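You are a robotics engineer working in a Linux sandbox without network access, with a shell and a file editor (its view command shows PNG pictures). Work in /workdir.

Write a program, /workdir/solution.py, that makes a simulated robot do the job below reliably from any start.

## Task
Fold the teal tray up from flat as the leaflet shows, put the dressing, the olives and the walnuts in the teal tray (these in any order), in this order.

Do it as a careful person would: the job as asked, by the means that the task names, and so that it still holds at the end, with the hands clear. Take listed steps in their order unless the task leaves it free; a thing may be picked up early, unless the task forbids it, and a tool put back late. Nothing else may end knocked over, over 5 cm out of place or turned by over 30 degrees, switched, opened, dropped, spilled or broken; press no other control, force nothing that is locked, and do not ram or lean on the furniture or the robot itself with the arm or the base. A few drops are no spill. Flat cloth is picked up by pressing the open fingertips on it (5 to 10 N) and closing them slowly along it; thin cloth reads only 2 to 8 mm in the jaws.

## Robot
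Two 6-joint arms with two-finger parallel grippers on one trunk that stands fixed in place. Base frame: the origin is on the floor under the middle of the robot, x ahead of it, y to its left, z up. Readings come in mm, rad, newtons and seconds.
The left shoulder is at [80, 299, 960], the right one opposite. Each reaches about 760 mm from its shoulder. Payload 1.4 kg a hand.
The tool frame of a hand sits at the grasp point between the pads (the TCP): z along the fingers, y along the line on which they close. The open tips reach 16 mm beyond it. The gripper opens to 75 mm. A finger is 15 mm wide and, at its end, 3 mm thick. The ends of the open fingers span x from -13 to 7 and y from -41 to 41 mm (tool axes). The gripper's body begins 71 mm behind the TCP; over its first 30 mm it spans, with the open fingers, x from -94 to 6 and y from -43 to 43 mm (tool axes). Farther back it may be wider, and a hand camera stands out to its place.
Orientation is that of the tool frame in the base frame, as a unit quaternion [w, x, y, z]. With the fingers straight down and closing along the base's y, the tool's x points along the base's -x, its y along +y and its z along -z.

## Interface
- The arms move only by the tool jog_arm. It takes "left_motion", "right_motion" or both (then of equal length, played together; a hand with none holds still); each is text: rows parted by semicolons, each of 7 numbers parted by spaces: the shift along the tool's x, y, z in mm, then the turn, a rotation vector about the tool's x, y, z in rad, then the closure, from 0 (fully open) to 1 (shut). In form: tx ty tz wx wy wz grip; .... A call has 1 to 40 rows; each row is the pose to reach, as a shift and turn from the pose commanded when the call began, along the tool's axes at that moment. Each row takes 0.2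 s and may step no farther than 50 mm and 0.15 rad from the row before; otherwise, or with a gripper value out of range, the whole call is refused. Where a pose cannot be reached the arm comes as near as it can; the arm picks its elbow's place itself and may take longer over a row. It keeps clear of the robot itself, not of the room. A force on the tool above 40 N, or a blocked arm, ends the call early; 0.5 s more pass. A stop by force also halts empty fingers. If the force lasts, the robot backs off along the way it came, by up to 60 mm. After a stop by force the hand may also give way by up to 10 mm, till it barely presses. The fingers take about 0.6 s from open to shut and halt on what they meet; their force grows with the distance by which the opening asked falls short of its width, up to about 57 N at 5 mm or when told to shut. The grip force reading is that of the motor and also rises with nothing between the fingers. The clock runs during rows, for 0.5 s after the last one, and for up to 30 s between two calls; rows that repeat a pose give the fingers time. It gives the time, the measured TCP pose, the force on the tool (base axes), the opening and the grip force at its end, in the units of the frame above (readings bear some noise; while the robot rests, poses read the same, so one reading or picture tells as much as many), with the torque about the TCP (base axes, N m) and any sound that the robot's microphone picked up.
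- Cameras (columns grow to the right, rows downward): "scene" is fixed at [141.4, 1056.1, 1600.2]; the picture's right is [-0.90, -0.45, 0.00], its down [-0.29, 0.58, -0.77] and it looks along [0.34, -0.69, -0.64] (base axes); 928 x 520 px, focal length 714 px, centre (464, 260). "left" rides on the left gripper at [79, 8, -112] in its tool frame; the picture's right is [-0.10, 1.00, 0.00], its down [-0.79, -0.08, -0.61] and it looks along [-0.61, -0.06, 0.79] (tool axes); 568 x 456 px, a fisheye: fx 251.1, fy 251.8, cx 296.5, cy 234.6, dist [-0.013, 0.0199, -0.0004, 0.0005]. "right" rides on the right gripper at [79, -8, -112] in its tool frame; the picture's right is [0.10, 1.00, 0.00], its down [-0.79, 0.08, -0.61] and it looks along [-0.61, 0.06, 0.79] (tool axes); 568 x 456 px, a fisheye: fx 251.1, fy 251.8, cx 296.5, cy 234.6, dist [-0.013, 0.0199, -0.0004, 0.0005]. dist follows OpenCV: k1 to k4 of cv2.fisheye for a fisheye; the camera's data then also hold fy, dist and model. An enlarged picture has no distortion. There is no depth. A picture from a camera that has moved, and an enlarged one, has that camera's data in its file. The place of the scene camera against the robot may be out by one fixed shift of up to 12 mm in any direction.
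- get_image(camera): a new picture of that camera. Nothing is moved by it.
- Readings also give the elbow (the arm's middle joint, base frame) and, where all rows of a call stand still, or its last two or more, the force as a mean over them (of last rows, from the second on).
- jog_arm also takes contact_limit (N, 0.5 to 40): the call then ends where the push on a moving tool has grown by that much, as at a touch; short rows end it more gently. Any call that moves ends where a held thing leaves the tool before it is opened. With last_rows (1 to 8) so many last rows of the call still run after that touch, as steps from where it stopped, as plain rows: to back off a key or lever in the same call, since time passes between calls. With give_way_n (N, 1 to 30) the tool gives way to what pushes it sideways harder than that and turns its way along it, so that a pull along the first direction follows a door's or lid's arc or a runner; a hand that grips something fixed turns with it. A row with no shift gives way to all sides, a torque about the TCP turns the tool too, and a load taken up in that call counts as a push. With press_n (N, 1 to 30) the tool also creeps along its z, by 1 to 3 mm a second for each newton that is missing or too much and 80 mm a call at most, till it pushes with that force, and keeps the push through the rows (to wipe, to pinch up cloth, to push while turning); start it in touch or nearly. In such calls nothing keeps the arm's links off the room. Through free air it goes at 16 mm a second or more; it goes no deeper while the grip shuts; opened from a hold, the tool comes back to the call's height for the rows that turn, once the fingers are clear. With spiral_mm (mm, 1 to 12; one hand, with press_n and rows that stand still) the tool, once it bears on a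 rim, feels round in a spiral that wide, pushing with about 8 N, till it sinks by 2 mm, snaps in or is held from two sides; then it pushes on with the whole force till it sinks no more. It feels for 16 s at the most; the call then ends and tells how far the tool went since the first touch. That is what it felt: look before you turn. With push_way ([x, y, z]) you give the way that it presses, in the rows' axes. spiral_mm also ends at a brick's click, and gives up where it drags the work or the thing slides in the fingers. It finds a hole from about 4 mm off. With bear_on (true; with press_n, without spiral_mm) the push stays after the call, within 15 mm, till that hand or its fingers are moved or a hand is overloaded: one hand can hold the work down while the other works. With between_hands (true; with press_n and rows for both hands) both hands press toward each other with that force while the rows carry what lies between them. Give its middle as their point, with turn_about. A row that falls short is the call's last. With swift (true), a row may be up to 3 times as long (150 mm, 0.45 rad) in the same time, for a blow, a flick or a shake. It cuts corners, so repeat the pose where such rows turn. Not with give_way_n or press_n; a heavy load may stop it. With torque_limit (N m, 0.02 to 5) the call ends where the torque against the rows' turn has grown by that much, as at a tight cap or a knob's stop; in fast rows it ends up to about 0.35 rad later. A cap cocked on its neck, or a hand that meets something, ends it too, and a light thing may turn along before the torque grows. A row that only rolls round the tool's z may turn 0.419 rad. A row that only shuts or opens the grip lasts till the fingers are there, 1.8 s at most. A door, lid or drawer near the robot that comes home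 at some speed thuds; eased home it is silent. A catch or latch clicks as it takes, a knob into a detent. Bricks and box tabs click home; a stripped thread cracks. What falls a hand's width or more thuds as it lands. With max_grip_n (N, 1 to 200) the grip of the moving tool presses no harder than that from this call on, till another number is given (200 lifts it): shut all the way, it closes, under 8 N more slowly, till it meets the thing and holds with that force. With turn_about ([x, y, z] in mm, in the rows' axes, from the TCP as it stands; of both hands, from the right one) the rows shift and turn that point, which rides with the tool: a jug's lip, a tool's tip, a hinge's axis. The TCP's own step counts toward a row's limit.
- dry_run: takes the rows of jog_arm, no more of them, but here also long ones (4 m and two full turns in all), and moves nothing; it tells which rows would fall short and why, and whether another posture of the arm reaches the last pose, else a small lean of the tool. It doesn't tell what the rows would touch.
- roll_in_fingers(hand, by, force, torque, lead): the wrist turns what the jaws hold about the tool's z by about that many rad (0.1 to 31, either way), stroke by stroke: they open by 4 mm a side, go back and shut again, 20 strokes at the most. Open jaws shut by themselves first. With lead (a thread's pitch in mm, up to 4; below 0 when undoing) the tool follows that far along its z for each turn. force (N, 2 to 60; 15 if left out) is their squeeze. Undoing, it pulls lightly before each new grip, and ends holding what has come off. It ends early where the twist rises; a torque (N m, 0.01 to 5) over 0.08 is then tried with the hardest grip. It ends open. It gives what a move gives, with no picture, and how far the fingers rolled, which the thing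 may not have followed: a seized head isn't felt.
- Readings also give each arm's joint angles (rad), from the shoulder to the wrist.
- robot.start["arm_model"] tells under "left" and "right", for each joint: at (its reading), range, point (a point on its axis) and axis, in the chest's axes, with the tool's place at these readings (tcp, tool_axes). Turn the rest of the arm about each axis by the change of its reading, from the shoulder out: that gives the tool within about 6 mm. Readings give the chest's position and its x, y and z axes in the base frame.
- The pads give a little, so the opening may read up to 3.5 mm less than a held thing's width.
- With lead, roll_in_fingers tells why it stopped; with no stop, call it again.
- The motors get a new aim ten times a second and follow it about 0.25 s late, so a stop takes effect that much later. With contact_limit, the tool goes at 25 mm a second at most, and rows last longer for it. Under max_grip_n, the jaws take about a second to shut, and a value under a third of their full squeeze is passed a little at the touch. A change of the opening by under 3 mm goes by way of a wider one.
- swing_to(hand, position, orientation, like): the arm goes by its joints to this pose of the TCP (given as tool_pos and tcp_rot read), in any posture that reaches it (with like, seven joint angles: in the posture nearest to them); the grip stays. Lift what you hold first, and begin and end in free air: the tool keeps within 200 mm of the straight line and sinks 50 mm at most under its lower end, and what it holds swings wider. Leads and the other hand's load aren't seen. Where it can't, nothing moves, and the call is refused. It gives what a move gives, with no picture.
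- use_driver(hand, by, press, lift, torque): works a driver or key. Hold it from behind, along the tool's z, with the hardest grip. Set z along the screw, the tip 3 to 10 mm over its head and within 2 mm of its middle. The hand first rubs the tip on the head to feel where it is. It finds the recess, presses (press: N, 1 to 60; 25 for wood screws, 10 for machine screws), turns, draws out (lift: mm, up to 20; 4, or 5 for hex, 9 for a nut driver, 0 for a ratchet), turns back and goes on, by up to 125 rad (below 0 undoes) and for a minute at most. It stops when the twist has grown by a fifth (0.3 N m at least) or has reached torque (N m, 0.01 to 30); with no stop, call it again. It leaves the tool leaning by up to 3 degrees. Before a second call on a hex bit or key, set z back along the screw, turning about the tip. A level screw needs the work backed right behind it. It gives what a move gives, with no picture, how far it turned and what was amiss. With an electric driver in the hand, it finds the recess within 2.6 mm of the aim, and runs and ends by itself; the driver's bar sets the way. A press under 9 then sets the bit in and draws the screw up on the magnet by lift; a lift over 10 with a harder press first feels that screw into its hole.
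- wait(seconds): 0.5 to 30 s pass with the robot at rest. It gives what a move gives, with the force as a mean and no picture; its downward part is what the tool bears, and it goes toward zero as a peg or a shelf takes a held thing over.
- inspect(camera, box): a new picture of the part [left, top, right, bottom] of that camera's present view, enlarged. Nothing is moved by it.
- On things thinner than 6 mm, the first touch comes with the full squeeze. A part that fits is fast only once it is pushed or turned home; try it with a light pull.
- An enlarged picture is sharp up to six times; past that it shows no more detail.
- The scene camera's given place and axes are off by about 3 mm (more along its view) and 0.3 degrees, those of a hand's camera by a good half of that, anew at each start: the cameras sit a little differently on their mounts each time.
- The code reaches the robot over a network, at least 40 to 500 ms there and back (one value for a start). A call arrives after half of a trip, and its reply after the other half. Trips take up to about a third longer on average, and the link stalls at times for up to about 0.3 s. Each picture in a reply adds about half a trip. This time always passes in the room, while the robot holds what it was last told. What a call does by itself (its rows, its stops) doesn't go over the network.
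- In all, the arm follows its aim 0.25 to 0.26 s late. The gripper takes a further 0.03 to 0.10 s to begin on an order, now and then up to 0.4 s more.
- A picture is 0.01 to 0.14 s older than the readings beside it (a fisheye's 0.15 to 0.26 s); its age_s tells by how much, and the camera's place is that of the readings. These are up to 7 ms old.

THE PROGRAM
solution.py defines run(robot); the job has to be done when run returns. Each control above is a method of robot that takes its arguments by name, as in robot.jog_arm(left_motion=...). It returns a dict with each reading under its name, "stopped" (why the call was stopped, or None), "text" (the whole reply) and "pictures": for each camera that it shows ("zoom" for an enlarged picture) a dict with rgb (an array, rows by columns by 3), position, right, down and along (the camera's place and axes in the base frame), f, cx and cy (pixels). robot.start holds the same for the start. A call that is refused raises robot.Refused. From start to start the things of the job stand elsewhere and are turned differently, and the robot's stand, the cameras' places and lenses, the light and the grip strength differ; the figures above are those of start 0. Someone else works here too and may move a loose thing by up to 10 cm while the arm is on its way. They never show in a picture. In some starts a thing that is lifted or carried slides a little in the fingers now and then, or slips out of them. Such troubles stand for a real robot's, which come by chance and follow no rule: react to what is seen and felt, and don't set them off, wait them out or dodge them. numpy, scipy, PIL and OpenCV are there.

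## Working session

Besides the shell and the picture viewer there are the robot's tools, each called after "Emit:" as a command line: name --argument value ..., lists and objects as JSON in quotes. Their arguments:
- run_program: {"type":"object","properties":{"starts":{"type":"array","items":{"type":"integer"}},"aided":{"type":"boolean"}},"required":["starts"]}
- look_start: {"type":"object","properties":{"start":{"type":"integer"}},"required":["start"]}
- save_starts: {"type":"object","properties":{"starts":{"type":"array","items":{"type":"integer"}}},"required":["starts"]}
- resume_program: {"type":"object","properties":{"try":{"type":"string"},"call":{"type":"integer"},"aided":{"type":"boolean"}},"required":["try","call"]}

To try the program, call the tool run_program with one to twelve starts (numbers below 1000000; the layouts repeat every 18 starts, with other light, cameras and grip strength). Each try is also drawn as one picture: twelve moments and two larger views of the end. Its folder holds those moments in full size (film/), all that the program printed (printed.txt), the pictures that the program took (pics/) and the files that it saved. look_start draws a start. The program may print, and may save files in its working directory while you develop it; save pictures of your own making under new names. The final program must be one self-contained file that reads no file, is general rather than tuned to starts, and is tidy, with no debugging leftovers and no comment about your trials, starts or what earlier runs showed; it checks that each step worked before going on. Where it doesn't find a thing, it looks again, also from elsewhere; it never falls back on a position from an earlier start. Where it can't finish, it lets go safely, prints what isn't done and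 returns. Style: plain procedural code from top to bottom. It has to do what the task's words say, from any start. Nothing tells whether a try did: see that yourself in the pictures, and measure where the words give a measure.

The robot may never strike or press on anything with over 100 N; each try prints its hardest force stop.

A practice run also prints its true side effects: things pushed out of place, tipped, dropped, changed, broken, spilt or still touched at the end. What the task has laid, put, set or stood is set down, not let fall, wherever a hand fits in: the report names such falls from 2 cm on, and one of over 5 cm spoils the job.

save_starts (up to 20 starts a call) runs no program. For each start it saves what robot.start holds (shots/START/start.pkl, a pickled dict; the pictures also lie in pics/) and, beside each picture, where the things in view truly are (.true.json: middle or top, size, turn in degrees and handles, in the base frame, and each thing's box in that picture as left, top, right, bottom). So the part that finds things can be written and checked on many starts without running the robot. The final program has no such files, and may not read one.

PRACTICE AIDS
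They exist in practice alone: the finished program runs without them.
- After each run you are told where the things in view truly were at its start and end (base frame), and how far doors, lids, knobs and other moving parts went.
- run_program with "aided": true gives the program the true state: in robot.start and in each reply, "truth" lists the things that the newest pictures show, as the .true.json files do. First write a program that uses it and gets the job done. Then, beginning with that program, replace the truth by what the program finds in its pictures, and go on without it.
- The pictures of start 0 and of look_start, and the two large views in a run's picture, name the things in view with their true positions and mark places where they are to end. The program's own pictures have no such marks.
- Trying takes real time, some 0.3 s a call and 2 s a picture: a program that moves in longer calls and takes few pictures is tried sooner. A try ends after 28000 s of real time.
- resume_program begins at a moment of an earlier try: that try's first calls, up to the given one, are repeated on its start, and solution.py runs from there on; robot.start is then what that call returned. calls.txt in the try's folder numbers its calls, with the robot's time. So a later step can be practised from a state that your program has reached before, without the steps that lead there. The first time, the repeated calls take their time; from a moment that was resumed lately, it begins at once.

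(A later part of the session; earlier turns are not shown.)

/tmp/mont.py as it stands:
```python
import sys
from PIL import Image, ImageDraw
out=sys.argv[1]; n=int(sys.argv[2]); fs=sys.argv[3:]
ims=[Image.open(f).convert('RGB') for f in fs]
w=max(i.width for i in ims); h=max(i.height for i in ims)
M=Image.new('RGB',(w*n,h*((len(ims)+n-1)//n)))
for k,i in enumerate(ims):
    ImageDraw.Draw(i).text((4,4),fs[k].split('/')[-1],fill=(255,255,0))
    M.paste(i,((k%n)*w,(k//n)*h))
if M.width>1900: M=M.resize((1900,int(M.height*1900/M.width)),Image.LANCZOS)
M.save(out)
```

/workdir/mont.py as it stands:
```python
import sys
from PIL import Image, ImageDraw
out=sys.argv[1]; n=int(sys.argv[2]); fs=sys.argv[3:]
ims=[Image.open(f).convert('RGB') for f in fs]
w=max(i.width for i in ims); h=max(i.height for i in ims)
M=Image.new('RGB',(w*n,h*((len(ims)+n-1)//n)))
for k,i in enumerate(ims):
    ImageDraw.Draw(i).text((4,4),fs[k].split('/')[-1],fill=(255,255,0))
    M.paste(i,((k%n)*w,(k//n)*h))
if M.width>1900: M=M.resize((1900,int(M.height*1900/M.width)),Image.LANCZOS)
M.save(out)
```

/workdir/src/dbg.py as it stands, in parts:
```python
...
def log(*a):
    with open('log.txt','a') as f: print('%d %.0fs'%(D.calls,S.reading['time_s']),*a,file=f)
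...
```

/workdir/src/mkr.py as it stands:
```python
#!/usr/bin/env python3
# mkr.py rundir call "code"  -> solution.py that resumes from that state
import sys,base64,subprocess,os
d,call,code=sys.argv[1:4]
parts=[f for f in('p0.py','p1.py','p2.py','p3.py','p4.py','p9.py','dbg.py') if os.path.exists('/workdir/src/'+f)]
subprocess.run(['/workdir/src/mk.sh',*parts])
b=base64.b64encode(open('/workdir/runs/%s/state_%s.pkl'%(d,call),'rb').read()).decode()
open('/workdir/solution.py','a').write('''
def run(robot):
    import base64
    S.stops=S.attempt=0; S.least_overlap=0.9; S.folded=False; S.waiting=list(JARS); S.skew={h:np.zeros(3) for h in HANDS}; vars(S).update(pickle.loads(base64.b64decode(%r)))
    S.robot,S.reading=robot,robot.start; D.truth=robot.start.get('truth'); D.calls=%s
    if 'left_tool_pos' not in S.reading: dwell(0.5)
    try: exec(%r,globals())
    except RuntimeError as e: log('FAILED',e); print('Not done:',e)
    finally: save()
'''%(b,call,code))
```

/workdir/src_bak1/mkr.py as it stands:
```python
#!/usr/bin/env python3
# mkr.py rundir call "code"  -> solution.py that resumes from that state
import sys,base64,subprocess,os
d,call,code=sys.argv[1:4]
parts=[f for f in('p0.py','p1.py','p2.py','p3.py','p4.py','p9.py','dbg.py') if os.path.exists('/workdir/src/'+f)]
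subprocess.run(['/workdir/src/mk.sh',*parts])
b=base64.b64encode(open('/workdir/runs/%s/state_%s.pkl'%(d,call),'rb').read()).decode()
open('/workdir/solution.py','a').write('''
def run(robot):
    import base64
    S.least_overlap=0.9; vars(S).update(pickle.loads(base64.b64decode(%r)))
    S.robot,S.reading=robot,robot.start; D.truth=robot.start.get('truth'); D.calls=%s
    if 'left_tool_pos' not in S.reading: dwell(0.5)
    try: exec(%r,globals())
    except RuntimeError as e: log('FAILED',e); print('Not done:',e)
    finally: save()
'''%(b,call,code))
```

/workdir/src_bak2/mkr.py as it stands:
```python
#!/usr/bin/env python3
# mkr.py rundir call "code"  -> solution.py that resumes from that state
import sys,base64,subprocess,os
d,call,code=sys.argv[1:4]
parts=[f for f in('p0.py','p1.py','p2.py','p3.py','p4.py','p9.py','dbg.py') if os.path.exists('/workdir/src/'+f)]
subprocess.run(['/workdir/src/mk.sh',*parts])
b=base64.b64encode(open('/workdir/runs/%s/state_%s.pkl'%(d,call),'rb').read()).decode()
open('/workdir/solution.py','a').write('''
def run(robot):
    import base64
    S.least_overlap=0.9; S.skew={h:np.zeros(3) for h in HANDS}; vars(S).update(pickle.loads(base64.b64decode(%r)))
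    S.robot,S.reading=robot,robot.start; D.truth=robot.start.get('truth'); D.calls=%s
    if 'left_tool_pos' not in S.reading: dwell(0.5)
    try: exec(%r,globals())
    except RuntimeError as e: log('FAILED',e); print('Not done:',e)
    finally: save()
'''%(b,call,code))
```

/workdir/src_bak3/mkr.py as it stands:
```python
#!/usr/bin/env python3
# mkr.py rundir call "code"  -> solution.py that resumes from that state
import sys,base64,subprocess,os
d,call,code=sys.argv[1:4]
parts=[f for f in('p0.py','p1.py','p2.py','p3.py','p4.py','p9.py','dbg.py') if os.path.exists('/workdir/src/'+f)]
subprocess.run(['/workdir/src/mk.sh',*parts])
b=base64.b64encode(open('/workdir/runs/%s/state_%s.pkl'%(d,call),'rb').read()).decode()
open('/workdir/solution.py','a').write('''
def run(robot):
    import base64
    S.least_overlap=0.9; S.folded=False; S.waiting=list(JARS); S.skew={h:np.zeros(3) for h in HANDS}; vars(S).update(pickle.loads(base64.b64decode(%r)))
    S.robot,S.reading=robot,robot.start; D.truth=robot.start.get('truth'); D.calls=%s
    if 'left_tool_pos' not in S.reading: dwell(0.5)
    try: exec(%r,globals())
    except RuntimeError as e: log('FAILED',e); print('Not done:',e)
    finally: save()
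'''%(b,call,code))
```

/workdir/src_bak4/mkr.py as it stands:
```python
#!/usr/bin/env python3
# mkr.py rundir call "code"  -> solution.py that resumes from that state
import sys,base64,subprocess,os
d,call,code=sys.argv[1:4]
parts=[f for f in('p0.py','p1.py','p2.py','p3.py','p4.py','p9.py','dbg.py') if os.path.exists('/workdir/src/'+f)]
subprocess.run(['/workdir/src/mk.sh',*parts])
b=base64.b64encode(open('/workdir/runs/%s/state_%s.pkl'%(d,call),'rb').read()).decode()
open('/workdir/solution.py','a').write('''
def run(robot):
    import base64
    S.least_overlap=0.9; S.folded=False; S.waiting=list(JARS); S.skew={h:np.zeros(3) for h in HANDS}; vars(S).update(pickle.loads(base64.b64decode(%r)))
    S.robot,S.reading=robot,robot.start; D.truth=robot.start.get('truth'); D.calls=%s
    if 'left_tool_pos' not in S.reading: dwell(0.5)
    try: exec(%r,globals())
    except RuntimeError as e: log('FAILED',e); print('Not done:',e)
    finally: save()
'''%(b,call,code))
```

```bash
cd /workdir; for d in runs/08[5-9]_start*; do echo "== $d"; grep -e ' ear l' $d/log.txt | awk '{$1="";$2="";print}' | cut -c1-70 | tr '\n' ';' ; echo; grep -e "STEP ('ear" $d/log.txt | tail -1 | sed 's/.*TRUE//'; done 2>/dev/null | cut -c1-330 | tail -90
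```

```text
== runs/085_start108
  ear l [73. 27. 9.] c [72. 28. 10.] F [ 1. -2. -0.] g 0.0;  ear l [ 70. -27. 10.] c [ 72. -28. 10.] F [0. 2. 2.] g 0.0;  ear l [72. 25. 8.] c [72. 28. 10.] F [ 1. -1. -1.] g 0.0;  ear l [ 71. -26. 10.] c [ 72. -28. 10.] F [1. 1. 2.] g 0.0;
 (424 170 y75 t0) W 89 82 |94 94 o1 t1 i-0 |94 97 o0 t1 i0
== runs/085_start110
  ear l [71. 26. 10.] c [72. 28. 10.] F [ 0. -1. -0.] g 0.0;  ear l [ 71. -27. 11.] c [ 72. -28. 10.] F [-1. 2. 1.] g 0.0;  ear l [73. 25. 9.] c [72. 28. 10.] F [-1. -1. -1.] g 0.0;  ear l [ 72. -26. 10.] c [ 72. -28. 10.] F [1. 2. 2.] g 0.0;
 (382 146 y77 t0) W 89 86 |94 97 o1 t0 i-0 |96 92 o0 t-0 i-0
== runs/085_start113

== runs/085_start114
  ear l [72. 27. 8.] c [72. 28. 10.] F [ 0. -0. 0.] g 0.0;  ear l [ 73. -26. 9.] c [ 72. -28. 10.] F [0. 2. 1.] g 0.0;  ear l [71. 27. 10.] c [72. 28. 10.] F [-1. -2. -1.] g 0.0;  ear l [ 73. -26. 11.] c [ 72. -28. 10.] F [0. 1. 2.] g 0.0;
 (378 131 y77 t0) W 88 89 |92 97 o1 t1 i-0 |99 96 o0 t0 i-0
== runs/085_start117
  ear l [70. 26. 10.] c [72. 28. 10.] F [ 1. -2. -1.] g 0.0;  ear l [ 72. -25. 9.] c [ 72. -28. 10.] F [-1. 0. 1.] g 0.0;  ear l [72. 27. 9.] c [72. 28. 10.] F [ 1. -1. 0.] g 0.0;  ear l [ 71. -26. 10.] c [ 72. -28. 10.] F [-1. 2. 1.] g 0.0;
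 (384 197 y75 t0) W 88 89 |95 98 o0 t0 i-0 |97 96 o1 t0 i-0
== runs/085_start122
  ear l [72. 25. 10.] c [72. 28. 10.] F [ 0. -2. -0.] g 0.0;  ear l [ 72. -25. 10.] c [ 72. -28. 10.] F [0. 1. 2.] g 0.0;  ear l [73. 25. 9.] c [72. 28. 10.] F [ 0. -2. -0.] g 0.0;  ear l [ 72. -27. 9.] c [ 72. -28. 10.] F [0. 1. 2.] g 0.0;
 (377 144 y78 t0) W 89 86 |92 98 o1 t0 i-0 |97 89 o0 t0 i-0
== runs/085_start123
  ear l [73. 27. 9.] c [72. 28. 10.] F [ 0. -1. 0.] g 0.0;  ear l [ 75. -27. 10.] c [ 72. -28. 10.] F [1. 3. 2.] g 0.0;  ear l [71. 28. 9.] c [72. 28. 10.] F [-0. -1. -1.] g 0.0;  ear l [ 74. -30. 12.] c [ 72. -28. 10.] F [-0. 2. -0.] g 0.0;
 (380 144 y76 t0) W 87 88 |97 95 o1 t1 i0 |94 97 o0 t0 i-0
== runs/085_start125
  ear l [72. 25. 11.] c [72. 28. 10.] F [ 0. -2. -0.] g 0.0;  ear l [ 73. -28. 10.] c [ 72. -28. 10.] F [-0. 2. 2.] g 0.0;  ear l [73. 27. 9.] c [72. 28. 10.] F [ 0. -2. -1.] g 0.0;  ear l [ 70. -26. 11.] c [ 72. -28. 10.] F [0. 1. 1.] g 0.0;
 (371 141 y78 t0) W 89 88 |95 98 o0 t1 i-0 |95 96 o1 t1 i-0
== runs/086_start113

== runs/087_start113

== runs/088_start108

== runs/089_start113
  ear l [73. 27. 10.] c [72. 28. 10.] F [ 0. -2. -0.] g 0.0;  ear l [ 73. -26. 10.] c [ 72. -28. 10.] F [0. 2. 1.] g 0.0;  ear l [74. 27. 9.] c [72. 28. 10.] F [ 0. -2. 1.] g 0.0;  ear l [ 72. -26. 10.] c [ 72. -28. 10.] F [-0. 3. 2.] g 0.0;
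 (363 177 y75 t0) W 88 86 |97 93 o1 t0 i-0 |92 97 o0 t1 i-0
== runs/089_start122
  ear l [72. 25. 11.] c [72. 28. 10.] F [ 0. -2. -1.] g 0.0;  ear l [ 74. -27. 9.] c [ 72. -28. 10.] F [0. 2. 1.] g 0.0;  ear l [72. 24. 9.] c [72. 28. 10.] F [ 1. -1. 0.] g 0.0;  ear l [ 72. -26. 10.] c [ 72. -28. 10.] F [-0. 2. 2.] g 0.0;
 (378 143 y78 t0) W 88 84 |91 97 o0 t0 i-0 |97 91 o0 t0 i-0
== runs/089_start199
  ear l [73. 27. 9.] c [72. 28. 10.] F [ 1. -1. -1.] g 0.0;  ear l [ 73. -26. 9.] c [ 72. -28. 10.] F [-1. 1. 2.] g 0.0;  ear l [72. 28. 9.] c [72. 28. 10.] F [ 1. -2. -0.] g 0.0;  ear l [ 74. -28. 8.] c [ 72. -28. 10.] F [0. 1. 1.] g 0.0;
 (365 128 y75 t0) W 83 84 |92 94 o0 t1 i-0 |94 97 o0 t1 i-0
== runs/089_start201
  ear l [72. 26. 9.] c [72. 28. 10.] F [-0. -2. -1.] g 0.0;  ear l [ 73. -27. 10.] c [ 72. -28. 10.] F [-1. 2. 1.] g 0.0;  ear l [72. 26. 10.] c [72. 28. 10.] F [ 0. -1. -0.] g 0.0;  ear l [ 72. -26. 9.] c [ 72. -28. 10.] F [-0. 2. 1.] g 0.0;
 (388 133 y78 t0) W 89 90 |96 97 o1 t1 i-0 |97 95 o0 t1 i-0
== runs/089_start202
  ear l [107. 21. 14.] c [72. 28. 10.] F [13. -3. 2.] g 0.0;  ear l [ 72. -25. 10.] c [ 72. -28. 10.] F [-0. 2. 1.] g 0.0;  ear l [106. 21. 13.] c [72. 28. 10.] F [11. -4. 4.] g 0.0;  ear l [ 72. -26. 9.] c [ 72. -28. 10.] F [0. 2. 1.] g 0.0;
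 (389 137 y82 t0) W 89 87 |87 74 o0 t1 i-0 |74 86 o1 t1 i-0
== runs/089_start205
  ear l [73. 26. 9.] c [72. 28. 10.] F [ 1. -2. 0.] g 0.0;  ear l [ 72. -27. 10.] c [ 72. -28. 10.] F [-0. 2. 1.] g 0.0;  ear l [73. 27. 9.] c [72. 28. 10.] F [1. 0. 0.] g 0.0;  ear l [ 72. -26. 11.] c [ 72. -28. 10.] F [0. 1. 1.] g 0.0;
 (373 127 y80 t0) W 89 84 |91 97 o1 t1 i-0 |97 89 o0 t1 i-0
== runs/089_start206
  ear l [73. 27. 10.] c [72. 28. 10.] F [-1. -1. -0.] g 0.0;  ear l [ 72. -25. 12.] c [ 72. -28. 10.] F [0. 1. 0.] g 0.0;  ear l [74. 25. 10.] c [72. 28. 10.] F [ 0. -2. 1.] g 0.0;  ear l [ 72. -28. 8.] c [ 72. -28. 10.] F [0. 1. 2.] g 0.0;
 (375 133 y79 t0) W 88 87 |94 98 o1 t1 i-0 |98 89 o0 t0 i-0
== runs/089_start208
  ear l [72. 26. 10.] c [72. 28. 10.] F [ 1. -1. -1.] g 0.0;  ear l [ 72. -26. 9.] c [ 72. -28. 10.] F [0. 2. 2.] g 0.0;  ear l [73. 26. 10.] c [72. 28. 10.] F [ 0. -2. 0.] g 0.0;  ear l [ 72. -27. 10.] c [ 72. -28. 10.] F [0. 2. 1.] g 0.0;
 (361 140 y75 t0) W 89 84 |96 91 o1 t1 i1 |93 97 o0 t-0 i-0
== runs/089_start209
  ear l [72. 26. 10.] c [72. 28. 10.] F [-0. -1. -1.] g 0.0;  ear l [ 72. -25. 9.] c [ 72. -28. 10.] F [0. 1. 2.] g 0.0;  ear l [72. 27. 9.] c [72. 28. 10.] F [ 0. -1. -1.] g 0.0;  ear l [ 72. -28. 11.] c [ 72. -28. 10.] F [-1. -0. 1.] g 0.0;
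 (366 132 y76 t0) W 87 88 |95 95 o1 t1 i-0 |90 92 o0 t0 i0
== runs/089_start210
  ear l [72. 26. 10.] c [72. 28. 10.] F [ 0. -2. -0.] g 0.0;  ear l [ 72. -27. 10.] c [ 72. -28. 10.] F [0. 1. 1.] g 0.0;  ear l [72. 26. 10.] c [72. 28. 10.] F [-0. -1. 0.] g 0.0;  ear l [ 72. -28. 11.] c [ 72. -28. 10.] F [-1. 2. 1.] g 0.0;
 (361 138 y76 t0) W 88 86 |95 93 o1 t0 i-0 |94 93 o0 t0 i-0
== runs/089_start211
  ear l [72. 25. 10.] c [72. 28. 10.] F [ 0. -1. -1.] g 0.0;  ear l [ 72. -27. 11.] c [ 72. -28. 10.] F [-1. 2. 1.] g 0.0;  ear l [70. 27. 9.] c [72. 28. 10.] F [-0. -1. -1.] g 0.0;  ear l [ 71. -26. 12.] c [ 72. -28. 10.] F [-0. 0. 1.] g 0.0;
 (361 148 y75 t0) W 86 88 |91 95 o1 t1 i-0 |91 97 o0 t0 i-0
== runs/089_start214
  ear l [72. 28. 9.] c [72. 28. 10.] F [-0. -2. -1.] g 0.0;  ear l [ 72. -26. 10.] c [ 72. -28. 10.] F [-0. 3. 2.] g 0.0;  ear l [73. 28. 11.] c [72. 28. 10.] F [ 1. -2. -1.] g 0.0;  ear l [ 73. -25. 9.] c [ 72. -28. 10.] F [0. 1. 2.] g 0.0;
 (365 148 y76 t0) W 87 88 |97 95 o1 t0 i-0 |95 97 o1 t1 i-0
```

```bash
cd /workdir; for d in runs/089_start*; do echo "== $d"; grep -e 'tipped' -e 'o+=' $d/log.txt | head -24| sed -e 's/.*tipped l/T/' -e 's/ c \[.*//' -e 's/.*o+=//' | tr '\n' ' ' ; echo; done 2>/dev/null | cut -c1-330 | tail -90
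```

```text
== runs/089_start113
T [58. 46. 81.] 25/24 25/24 25/24 89/89 T [63. 46. 87.] 30/28 29/28 29/28 89/89 
== runs/089_start122
T [72. 48. 88.] 28/27 27/26 28/26 90/89 T [73. 46. 88.] 29/28 29/28 29/28 90/89 
== runs/089_start199
T [72. 47. 87.] 33/32 32/32 33/32 88/89 T [72. 49. 87.] 29/28 29/28 29/28 89/89 
== runs/089_start201
T [71. 44. 91.] 33/32 33/32 34/32 91/89 T [69. 43. 91.] 31/32 31/32 33/32 92/89 
== runs/089_start202
T [71. 45. 88.] 23/22 14/14 15/14 78/9 9/9 11/9 -0/9 8/9 5/8 7/8 8/9 15/9 9/9 7/8 14/9 8/9 8/8 14/9 8/9 8/8 14/8 8/8 7/8 
== runs/089_start205
T [72. 46. 88.] 34/33 33/32 34/32 90/89 T [73. 45. 88.] 33/33 33/33 34/33 90/89 
== runs/089_start206
T [72. 46. 85.] 33/33 33/32 34/32 94/89 T [71. 45. 87.] 31/31 30/31 32/31 94/89 
== runs/089_start208
T [72. 49. 87.] 30/30 30/29 30/29 89/89 T [72. 48. 87.] 23/22 23/22 23/22 90/89 
== runs/089_start209
T [72. 46. 87.] 29/30 30/30 31/30 91/89 T [65. 47. 84.] 21/22 22/22 23/22 92/89 
== runs/089_start210
T [72. 47. 88.] 25/24 25/24 25/24 89/89 T [72. 48. 88.] 24/24 24/24 25/24 91/89 
== runs/089_start211
T [66. 49. 84.] 30/29 29/29 30/29 89/89 T [71. 47. 87.] 32/31 32/31 32/31 89/89 
== runs/089_start214
T [65. 44. 84.] 28/27 27/26 28/26 90/89 T [64. 46. 84.] 28/26 27/26 27/26 92/89 
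```

```bash
cd /workdir/src; python3 mkr.py 089_start202 133 "
VERBOSE=True
_d=dwell
def dwell(s):
    _d(s)
    if s==2:
        for c in ('scene','right'): took(S.robot.get_image(camera=c))
        log('joints',np.array(S.reading['right_joint angles'])*57.3,inv(S.tray['right'])[:3,:3]@measured('right')[:3,:3]*100, tip_in_tray('right',TIP), [ (t['name'],t.get('centre'),t.get('tilt')) for t in D.truth if t['name']=='teal tray'])
S.tray['right']=S.tray['left']
watch('left', WALLS + [name for name in EARS if S.angles[name] < 45])
watch('right')
tuck_ear(('ear',1,1))
note('step','x',('ear',1,1))
"
```

```text
(no output)
```

Emit:
resume_program --try "089_start202" --call 133 --aided true

```text
start 202: the program ran to its end; ended at 285 s after 32 calls; force stops 0; side effects: none; picture: runs/090_start202/film.png
truly, at the start (base frame, mm): teal tray middle [437.0, 168.0, 741.0], turned 117.0 degrees; dressing middle [339.0, -148.0, 796.0], turned 33.0 degrees; teal tray inside top [434.0, 166.0, 742.0], turned 117.0 degrees; olives middle [419.0, -155.0, 790.0], turned 41.0 degrees; walnuts middle [499.0, -162.0, 783.0], turned 49.0 degrees; teal tray back wall middle [377.0, 138.0, 741.0], turned to -0.0 degrees (shut 90.0, open 0.0); teal tray right back ear middle [324.0, 248.0, 741.0], turned to 0.0 degrees (shut 90.0, open 0.0); teal tray right outer wall middle [381.0, 281.0, 741.0], turned to 0.0 degrees (shut 90.0, open 0.0); teal tray right wall top middle [370.0, 302.0, 741.0], turned to -0.0 degrees (shut 90.0, open 0.0); teal tray front wall middle [497.0, 198.0, 741.0], turned to -0.0 degrees (shut 90.0, open 0.0); teal tray left back ear middle [434.0, 29.0, 741.0], turned to 0.0 degrees (shut 90.0, open 0.0); teal tray right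 inner wall middle [360.0, 323.0, 741.0], turned to -0.0 degrees (shut 90.0, open 0.0); teal tray right front ear middle [441.0, 307.0, 741.0], turned to 0.0 degrees (shut 90.0, open 0.0); teal tray left outer wall middle [494.0, 54.0, 741.0], turned to 0.0 degrees (shut 90.0, open 0.0); teal tray left wall top middle [505.0, 33.0, 741.0], turned to -0.0 degrees (shut 90.0, open 0.0); teal tray left front ear middle [551.0, 87.0, 741.0], turned to 0.0 degrees (shut 90.0, open 0.0)
truly, at the end (base frame, mm): teal tray middle [362.0, 142.0, 741.0], turned 82.0 degrees; dressing middle [339.0, -148.0, 796.0], turned 33.0 degrees; teal tray inside top [358.0, 143.0, 742.0], turned 82.0 degrees; olives middle [419.0, -155.0, 790.0], turned 41.0 degrees; walnuts middle [499.0, -162.0, 783.0], turned 49.0 degrees; teal tray right back ear middle [349.0, 245.0, 761.0], turned to 99.2 degrees (shut 90.0, open 0.0); teal tray left front ear middle [394.0, 14.0, 760.0], turned to -8.4 degrees (shut 90.0, open 0.0); teal tray right front ear middle [429.0, 257.0, 760.0], turned to -8.4 degrees (shut 90.0, open 0.0); teal tray back wall middle [316.0, 149.0, 762.0], turned to 89.3 degrees (shut 90.0, open 0.0); teal tray left back ear middle [295.0, 29.0, 760.0], turned to -13.9 degrees (shut 90.0, open 0.0); teal tray right outer wall middle [380.0, 268.0, 741.0], turned to 0.9 degrees (shut 90.0, open 0.0); teal tray front wall middle [409.0, 136.0, 762.0], turned to 86.9 degrees (shut 90.0, open 0.0); teal tray left outer wall middle [344.0, 17.0, 741.0], turned to 0.3 degrees (shut 90.0, open 0.0); teal tray right wall top middle [383.0, 291.0, 742.0], turned to 0.7 degrees (shut 90.0, open 0.0); teal tray left wall top middle [341.0, -7.0, 741.0], turned to 1.0 degrees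 (shut 90.0, open 0.0); teal tray right inner wall middle [386.0, 314.0, 742.0], turned to -0.0 degrees (shut 90.0, open 0.0)
truly, parts that move: teal tray back wall turns from 90 (shut) to 0 (open) degrees: -0 at the start, -0.1 to 150.2 on the way, 89.3 at the end; teal tray right back ear turns from 90 (shut) to 0 (open) degrees: 0 at the start, -30.5 to 172 on the way, 99.2 at the end; teal tray right outer wall turns from 90 (shut) to 0 (open) degrees: 0 at the start, -0.1 to 0.9 on the way, 0.9 at the end; teal tray right wall top turns from 90 (shut) to 0 (open) degrees: -0 at the start, -0 to 0.8 on the way, 0.7 at the end; teal tray front wall turns from 90 (shut) to 0 (open) degrees: -0 at the start, -0 to 146.4 on the way, 86.9 at the end; teal tray left back ear turns from 90 (shut) to 0 (open) degrees: 0 at the start, -30.5 to 0.5 on the way, -13.9 at the end; teal tray right inner wall turns from 90 (shut) to 0 (open) degrees: -0 at the start, -0 to -0 on the way, -0 at the end; teal tray right front ear turns from 90 (shut) to 0 (open) degrees: 0 at the start, -21.2 to 0.4 on the way, -8.4 at the end
```

```bash
cd /workdir; cat runs/090_start202/log.txt | cut -c1-260; ls runs/090_start202/pics | tail; ls runs/089_start202/pics | sed -n '40,70p' | tr '\n' ' '
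```

```text
135 235s    look l 151 0.97  d14 [82. -9. 86.] [-0. -3.] w-=89/87 w+=88/88 e++=-14/-14 e+-=-9/-8 e-+=-14/-14 e--=-8/-8
137 239s    look r 153 0.97  d8 [-68.   2.  80.] [-1.  1.] 
141 247s    look r 117 0.97  d2 [-32.  47.  60.] [-1.  1.] 
143 249s    look r 124 0.97  d1 [-35.  47.  59.] [-1.  1.] 
146 252s    pinch r [-30.  47.  14.] c [-30.  47.  13.] F [0. 1. 1.] g 1.2 (364 141 y82 t0) W 87 90 |-8 -14 o0 t1 i-0 |-8 -14 o0 t1 i?
149 256s    look l 199 0.96  d13 [135.  80.  53.] [ 1. -1.] 
151 258s    look l 190 0.96  d2 [132.  86.  53.] [-1. -5.] 
155 269s joints [ 56.  41.   0. 101.   8.  75. -21.] [[-85.  -0.  52.]
 [  1. 100.   1.]
 [-52.   1. -85.]] [-33.  49.  17.] [('teal tray', [360.0, 140.0, 743.0], 1)]
156 269s    ear l [74. 24. 10.] c [72. 28. 10.] F [ 1. -3. -1.] g 0.0 (360 140 y82 t1) W 87 91 |-8 -14 o1 t1 i-0 |-8 -14 o0 t1 i-0
164 284s    look l 147 0.97  d14 [63.  8. 87.] [-1. -5.] w-=88/87 w+=89/89 e++=81/99
165 284s STEP ('ear', 1, 1) est W 88 89 |-9 95 o0 t0 i0 |-8 -14 o0 t0 i0 TRUE (362 142 y82 t0) W 87 89 |-8 99 o1 t1 i-0 |-8 -14 o0 t1 i-0
187_scene.json
187_scene.png
188_right.json
188_right.png
189_left.json
189_left.png
198_left.json
198_left.png
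199_left.json
199_left.png
052_right.png 054_right.json 054_right.png 068_left.json 068_left.png 072_right.json 072_right.png 074_right.json 074_right.png 075_left.json 075_left.png 077_left.json 077_left.png 080_left.json 080_left.png 093_left.json 093_left.png 096_right.json 096_right.png 099_left.json 099_left.png 101_left.json 101_left.png 103_left.json 103_left.png 122_left.json 122_left.png 125_left.json 125_left.png 127_left.json 127_left.png 
```

```bash
cd /workdir; python3 - <<'E'
import glob,re
pairs=[]
for f in sorted(glob.glob('runs/0[78][0-9]_start*/log.txt')):
    for l in open(f):
        m=re.search(r"STEP \('ear', 1, (-?1)\) est W \S+ \S+ \|(\S+) (\S+) .*TRUE.*?W \S+ \S+ \|(\S+) (\S+) ",l)
        if m:
            i=1 if m.group(1)=='1' else 0
            try: pairs.append((int(m.group(2+i)),int(m.group(4+i)),i,f.split('/')[1]))
            except: pass
print(len(pairs))
import collections
print(collections.Counter((p[0],p[2]) for p in pairs))
print([p for p in pairs if p[0]<85 or abs(p[0]-p[1])>7])
E
```

```text
153
Counter({(95, 1): 32, (95, 0): 26, (90, 0): 16, (100, 1): 16, (85, 0): 9, (100, 0): 9, (85, 1): 7, (84, 1): 6, (90, 1): 6, (86, 0): 5, (84, 0): 4, (87, 0): 4, (86, 1): 3, (83, 1): 2, (75, 1): 2, (82, 0): 1, (82, 1): 1, (79, 1): 1, (15, 0): 1, (88, 0): 1, (80, 0): 1})
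[(84, 98, 1, '073_start14'), (86, 96, 0, '073_start14'), (85, 98, 1, '073_start14'), (84, 94, 0, '073_start14'), (85, 97, 1, '073_start17'), (83, 97, 1, '073_start17'), (82, 92, 0, '073_start17'), (85, 98, 1, '073_start6'), (85, 97, 1, '073_start6'), (84, 42, 1, '073_start7'), (86, 98, 1, '073_start7'), (84, 79, 0, '073_start7'), (82, 96, 1, '078_start1'), (84, 93, 0, '078_start1'), (85, 97, 1, '078_start1'), (84, 97, 1, '078_start17'), (79, 97, 1, '078_start17'), (84, 94, 0, '078_start17'), (85, 98, 1, '078_start3'), (87, 95, 0, '078_start3'), (86, 98, 1, '078_start3'), (86, 94, 0, '078_start3'), (83, 99, 1, '078_start4'), (15, 13, 0, '078_start4'), (90, 15, 0, '078_start4'), (84, 99, 1, '078_start4'), (84, 98, 1, '078_start7'), (84, 98, 1, '078_start7'), (85, 97, 1, '078_start9'), (86, 97, 1, '078_start9'), (80, 85, 0, '080_start4'), (75, 74, 1, '089_start202'), (75, 74, 1, '089_start202')]
```

```bash
cd /workdir; for d in runs/089_start* runs/085_start* runs/08[0-4]_start*; do grep -q ' shut l' $d/log.txt || continue; echo -n "$(basename $d): "; grep -e ' shut l' -e ' seat l' -e ' again l' -e 'click' $d/log.txt | head -14 | sed -E -e 's/.*click.*/K/' -e 's/.* (shut|seat|again) l.*F \[ *(-?[0-9]+)\. +(-?[0-9]+)\. +(-?[0-9]+)\.\] g ([0-9.]+).*/\1:\5,\4N/' | tr '\n' ' '; echo; done 2>/dev/null | cut -c1-250
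```

```text
089_start113: shut:5.7,3N seat:6.2,19N again:6.0,1N K seat:6.2,17N shut:5.7,3N seat:6.2,22N again:6.0,0N K seat:6.5,22N 
089_start122: shut:5.7,9N K seat:6.3,25N shut:5.7,0N seat:6.3,22N again:6.0,0N K seat:6.3,20N 
089_start199: shut:5.9,3N seat:6.2,23N again:5.9,0N K seat:6.2,24N shut:5.9,-1N K seat:6.2,11N 
089_start201: shut:5.7,3N seat:6.1,18N again:6.1,-0N K seat:6.5,19N shut:5.7,-0N K seat:6.5,10N 
089_start202: shut:1.2,1N seat:1.8,23N again:1.2,0N seat:1.5,25N again:0.9,1N seat:0.9,15N again:1.2,1N seat:2.1,35N shut:1.5,3N seat:2.1,25N again:1.2,1N seat:2.4,19N again:1.2,-0N seat:2.4,20N 
089_start205: shut:5.8,8N seat:6.2,30N again:6.2,0N K seat:6.2,29N shut:5.5,9N seat:6.2,30N again:6.0,-1N K seat:6.4,30N 
089_start206: shut:5.6,6N seat:6.1,23N again:5.9,-0N K seat:6.3,24N shut:5.8,4N seat:6.1,21N again:6.1,-1N K seat:6.5,20N 
089_start208: shut:5.7,5N seat:6.2,25N again:5.9,0N K seat:6.2,23N shut:5.7,2N seat:6.2,27N again:5.9,0N K seat:6.2,24N 
089_start209: shut:5.7,4N seat:6.3,24N again:6.0,0N K seat:6.3,21N shut:5.7,1N seat:6.3,19N again:6.0,-0N K seat:6.3,18N 
089_start210: shut:5.7,3N K seat:6.4,13N shut:5.5,5N K seat:6.4,14N 
089_start211: shut:5.7,4N seat:6.1,28N again:6.0,-0N K seat:6.3,26N shut:6.1,7N seat:6.1,30N again:6.0,1N K seat:6.3,30N 
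089_start214: shut:5.8,-1N seat:6.5,17N again:6.1,-0N K seat:6.5,15N shut:5.8,0N K seat:6.5,21N 
085_start108: shut:5.7,3N seat:6.2,16N again:6.0,-0N K seat:6.2,16N shut:5.7,2N K seat:6.5,6N 
085_start110: shut:5.7,-0N K seat:6.2,17N shut:5.7,-0N K seat:6.4,12N 
085_start114: shut:5.8,9N seat:6.2,29N again:6.0,-0N K seat:6.2,28N shut:5.8,2N K seat:6.2,17N 
085_start117: shut:5.8,0N K seat:6.4,7N shut:5.8,0N K seat:6.4,8N 
085_start122: shut:5.7,6N seat:6.3,25N again:6.0,0N K seat:6.3,26N shut:5.7,2N seat:6.3,19N again:6.0,0N K seat:6.3,22N 
085_start123: shut:5.8,3N seat:6.2,20N again:6.0,-0N K seat:6.2,21N shut:5.5,2N seat:6.2,19N again:6.0,0N K seat:6.2,17N 
085_start125: shut:5.8,0N seat:6.1,19N again:6.1,-1N K seat:6.4,22N shut:5.8,7N seat:6.1,23N again:6.1,-1N K seat:6.4,24N 
080_start10: shut:5.5,4N seat:6.3,24N again:5.9,-0N K seat:6.3,27N shut:5.5,1N seat:6.3,20N again:5.9,-1N K seat:6.3,21N 
080_start11: shut:5.7,7N seat:6.2,25N again:5.9,0N K seat:6.5,23N shut:5.7,5N seat:6.2,24N again:5.9,0N K seat:6.2,20N 
080_start12: shut:5.7,-0N seat:6.2,13N again:6.0,1N K seat:6.2,13N shut:5.7,-0N seat:6.2,18N again:6.0,-0N K seat:6.5,21N 
080_start13: shut:5.9,8N seat:6.4,29N again:6.2,0N K seat:6.4,30N shut:5.6,5N seat:6.3,21N again:6.2,-0N K seat:6.4,24N 
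080_start16: shut:5.8,-0N K seat:6.2,11N shut:5.8,-0N K seat:6.2,14N 
080_start4: shut:5.9,7N seat:6.2,28N again:6.2,-0N K seat:6.2,28N shut:5.7,3N seat:6.2,23N again:6.2,-0N K seat:6.2,14N 
080_start7: shut:5.9,12N seat:6.2,30N again:6.2,-0N K seat:6.2,30N shut:5.6,5N seat:6.2,29N again:6.2,-0N K seat:6.4,27N 
080_start8: shut:5.6,1N seat:6.3,20N again:5.9,0N K seat:6.3,19N shut:5.6,0N seat:6.3,19N again:5.9,1N K seat:6.3,19N 
080_start9: shut:5.7,2N K seat:6.5,7N shut:5.7,-1N K seat:6.5,7N 
```

```bash
cd /workdir; sed -n '148,156p' runs/089_start202/calls.txt | cut -c1-150; cat > solution.py <<'E'
def run(robot):
    for c in ('left','right','scene'):
        r=robot.get_image(camera=c)
        for t in r['truth']:
            if 'teal' in t['name']: print(c,t['name'],t.get('centre'),t.get('tilt'),t.get('now'))
    robot.inspect(camera='left',box=[150,150,450,400])
    robot.inspect(camera='scene',box=[380,150,640,330])
E
```

```text
148 255.9 s get_image
149 257.7 s jog_arm
150 257.8 s get_image
151 266.1 s jog_arm
152 268.8 s wait
153 270.7 s jog_arm
154 272.1 s jog_arm
155 274.0 s jog_arm
156 275.9 s jog_arm
```

Emit:
resume_program --try "089_start202" --call 152 --aided true

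```text
start 202: the program ran to its end; ended at 270 s after 5 calls; force stops 0; side effects: topping tray back is still touched; topping tray right back ear is still touched; picture: runs/091_start202/film.png
truly, at the start (base frame, mm): teal tray middle [437.0, 168.0, 741.0], turned 117.0 degrees; dressing middle [339.0, -148.0, 796.0], turned 33.0 degrees; teal tray inside top [434.0, 166.0, 742.0], turned 117.0 degrees; olives middle [419.0, -155.0, 790.0], turned 41.0 degrees; walnuts middle [499.0, -162.0, 783.0], turned 49.0 degrees; teal tray back wall middle [377.0, 138.0, 741.0], turned to -0.0 degrees (shut 90.0, open 0.0); teal tray right back ear middle [324.0, 248.0, 741.0], turned to 0.0 degrees (shut 90.0, open 0.0); teal tray right outer wall middle [381.0, 281.0, 741.0], turned to 0.0 degrees (shut 90.0, open 0.0); teal tray right wall top middle [370.0, 302.0, 741.0], turned to -0.0 degrees (shut 90.0, open 0.0); teal tray front wall middle [497.0, 198.0, 741.0], turned to -0.0 degrees (shut 90.0, open 0.0); teal tray left back ear middle [434.0, 29.0, 741.0], turned to 0.0 degrees (shut 90.0, open 0.0); teal tray right inner wall middle [360.0, 323.0, 741.0], turned to -0.0 degrees (shut 90.0, open 0.0); teal tray right front ear middle [441.0, 307.0, 741.0], turned to 0.0 degrees (shut 90.0, open 0.0); teal tray left outer wall middle [494.0, 54.0, 741.0], turned to 0.0 degrees (shut 90.0, open 0.0); teal tray left wall top middle [505.0, 33.0, 741.0], turned to -0.0 degrees (shut 90.0, open 0.0); teal tray left front ear middle [551.0, 87.0, 741.0], turned to 0.0 degrees (shut 90.0, open 0.0)
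truly, at the end (base frame, mm): teal tray middle [365.0, 125.0, 741.0], turned 81.0 degrees; dressing middle [339.0, -148.0, 796.0], turned 33.0 degrees; teal tray inside top [361.0, 125.0, 742.0], turned 81.0 degrees; olives middle [419.0, -155.0, 790.0], turned 41.0 degrees; walnuts middle [499.0, -162.0, 783.0], turned 49.0 degrees; teal tray right back ear middle [355.0, 228.0, 760.0], turned to 98.2 degrees (shut 90.0, open 0.0); teal tray back wall middle [320.0, 132.0, 762.0], turned to 90.4 degrees (shut 90.0, open 0.0); teal tray right outer wall middle [386.0, 250.0, 741.0], turned to 0.6 degrees (shut 90.0, open 0.0); teal tray right wall top middle [389.0, 273.0, 741.0], turned to 0.7 degrees (shut 90.0, open 0.0); teal tray right inner wall middle [393.0, 295.0, 742.0], turned to -0.0 degrees (shut 90.0, open 0.0); teal tray left back ear middle [295.0, 12.0, 760.0], turned to -13.9 degrees (shut 90.0, open 0.0); teal tray right front ear middle [434.0, 237.0, 760.0], turned to -8.4 degrees (shut 90.0, open 0.0); teal tray left outer wall middle [344.0, -1.0, 741.0], turned to 0.3 degrees (shut 90.0, open 0.0); teal tray front wall middle [412.0, 117.0, 762.0], turned to 86.9 degrees (shut 90.0, open 0.0); teal tray left wall top middle [341.0, -24.0, 741.0], turned to 1.1 degrees (shut 90.0, open 0.0); teal tray left front ear middle [394.0, -4.0, 760.0], turned to -8.4 degrees (shut 90.0, open 0.0)
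truly, parts that move: teal tray back wall turns from 90 (shut) to 0 (open) degrees: -0 at the start, -0 to 90.4 on the way, 90.4 at the end; teal tray right back ear turns from 90 (shut) to 0 (open) degrees: 0 at the start, -13.9 to 98.2 on the way, 98.2 at the end; teal tray right outer wall turns from 90 (shut) to 0 (open) degrees: 0 at the start, 0 to 0.6 on the way, 0.6 at the end; teal tray right wall top turns from 90 (shut) to 0 (open) degrees: -0 at the start, -0 to 0.7 on the way, 0.7 at the end; teal tray front wall turns from 90 (shut) to 0 (open) degrees: -0 at the start, -0 to 87 on the way, 86.9 at the end; teal tray left back ear turns from 90 (shut) to 0 (open) degrees: 0 at the start, -13.9 to 0 on the way, -13.9 at the end; teal tray right inner wall turns from 90 (shut) to 0 (open) degrees: -0 at the start, -0 to -0 on the way, -0 at the end; teal tray right front ear turns from 90 (shut) to 0 (open) degrees: 0 at the start, -8.5 to 0 on the way, -8.4 at the end
left teal tray [365.0, 125.0, 741.0] 0 None
left teal tray inside None None None
left teal tray right back ear [355.0, 229.0, 760.0] None 98.0
left teal tray back wall [320.0, 132.0, 762.0] None 90.4
left teal tray right outer wall [386.0, 250.0, 741.0] None 0.6
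left teal tray right wall top [390.0, 273.0, 741.0] None 0.7
left teal tray right inner wall [393.0, 295.0, 742.0] None -0.0
left teal tray left back ear [295.0, 13.0, 760.0] None -13.9
left teal tray left outer wall [344.0, -1.0, 741.0] None 0.3
left teal tray front wall [412.0, 117.0, 762.0] None 86.9
left teal tray left wall top [341.0, -24.0, 741.0] None 1.1
left teal tray left front ear [394.0, -4.0, 760.0] None -8.4
left teal tray left inner wall [337.0, -46.0, 742.0] None -0.0
right teal tray [365.0, 125.0, 741.0] 0 None
right teal tray inside None None None
right teal tray right back ear [355.0, 228.0, 760.0] None 98.1
right teal tray back wall [320.0, 132.0, 762.0] None 90.4
right teal tray right outer wall [386.0, 250.0, 741.0] None 0.6
right teal tray right wall top [390.0, 273.0, 741.0] None 0.7
right teal tray right inner wall [393.0, 295.0, 742.0] None -0.0
right teal tray left back ear [295.0, 13.0, 760.0] None -13.9
right teal tray right front ear [434.0, 237.0, 760.0] None -8.4
right teal tray left outer wall [344.0, -1.0, 741.0] None 0.3
right teal tray front wall [412.0, 117.0, 762.0] None 86.9
right teal tray left wall top [341.0, -24.0, 741.0] None 1.1
right teal tray left front ear [394.0, -4.0, 760.0] None -8.4
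scene teal tray [365.0, 125.0, 741.0] 0 None
scene teal tray inside None None None
scene teal tray right back ear [355.0, 228.0, 760.0] None 98.1
scene teal tray back wall [320.0, 132.0, 762.0] None 90.4
scene teal tray right outer wall [386.0, 250.0, 741.0] None 0.6
scene teal tray right wall top [390.0, 273.0, 741.0] None 0.7
scene teal tray right inner wall [393.0, 295.0, 742.0] None -0.0
scene teal tray left back ear [295.0, 13.0, 760.0] None -13.9
scene teal tray right front ear [434.0, 237.0, 760.0] None -8.4
scene teal tray left outer wall [344.0, -1.0, 741.0] None 0.3
scene teal tray front wall [412.0, 117.0, 762.0] None 86.9
scene teal tray left wall top [341.0, -24.0, 741.0] None 1.1
scene teal tray left front ear [394.0, -4.0, 760.0] None -8.4
```

```bash
cd /workdir; ls runs/091_start202/pics; python3 mont.py /tmp/m.png 3 runs/091_start202/pics/*.png
```

```text
187_left.json
187_left.png
188_right.json
188_right.png
189_scene.json
189_scene.png
190_zoom.json
190_zoom.png
191_zoom.json
191_zoom.png
```

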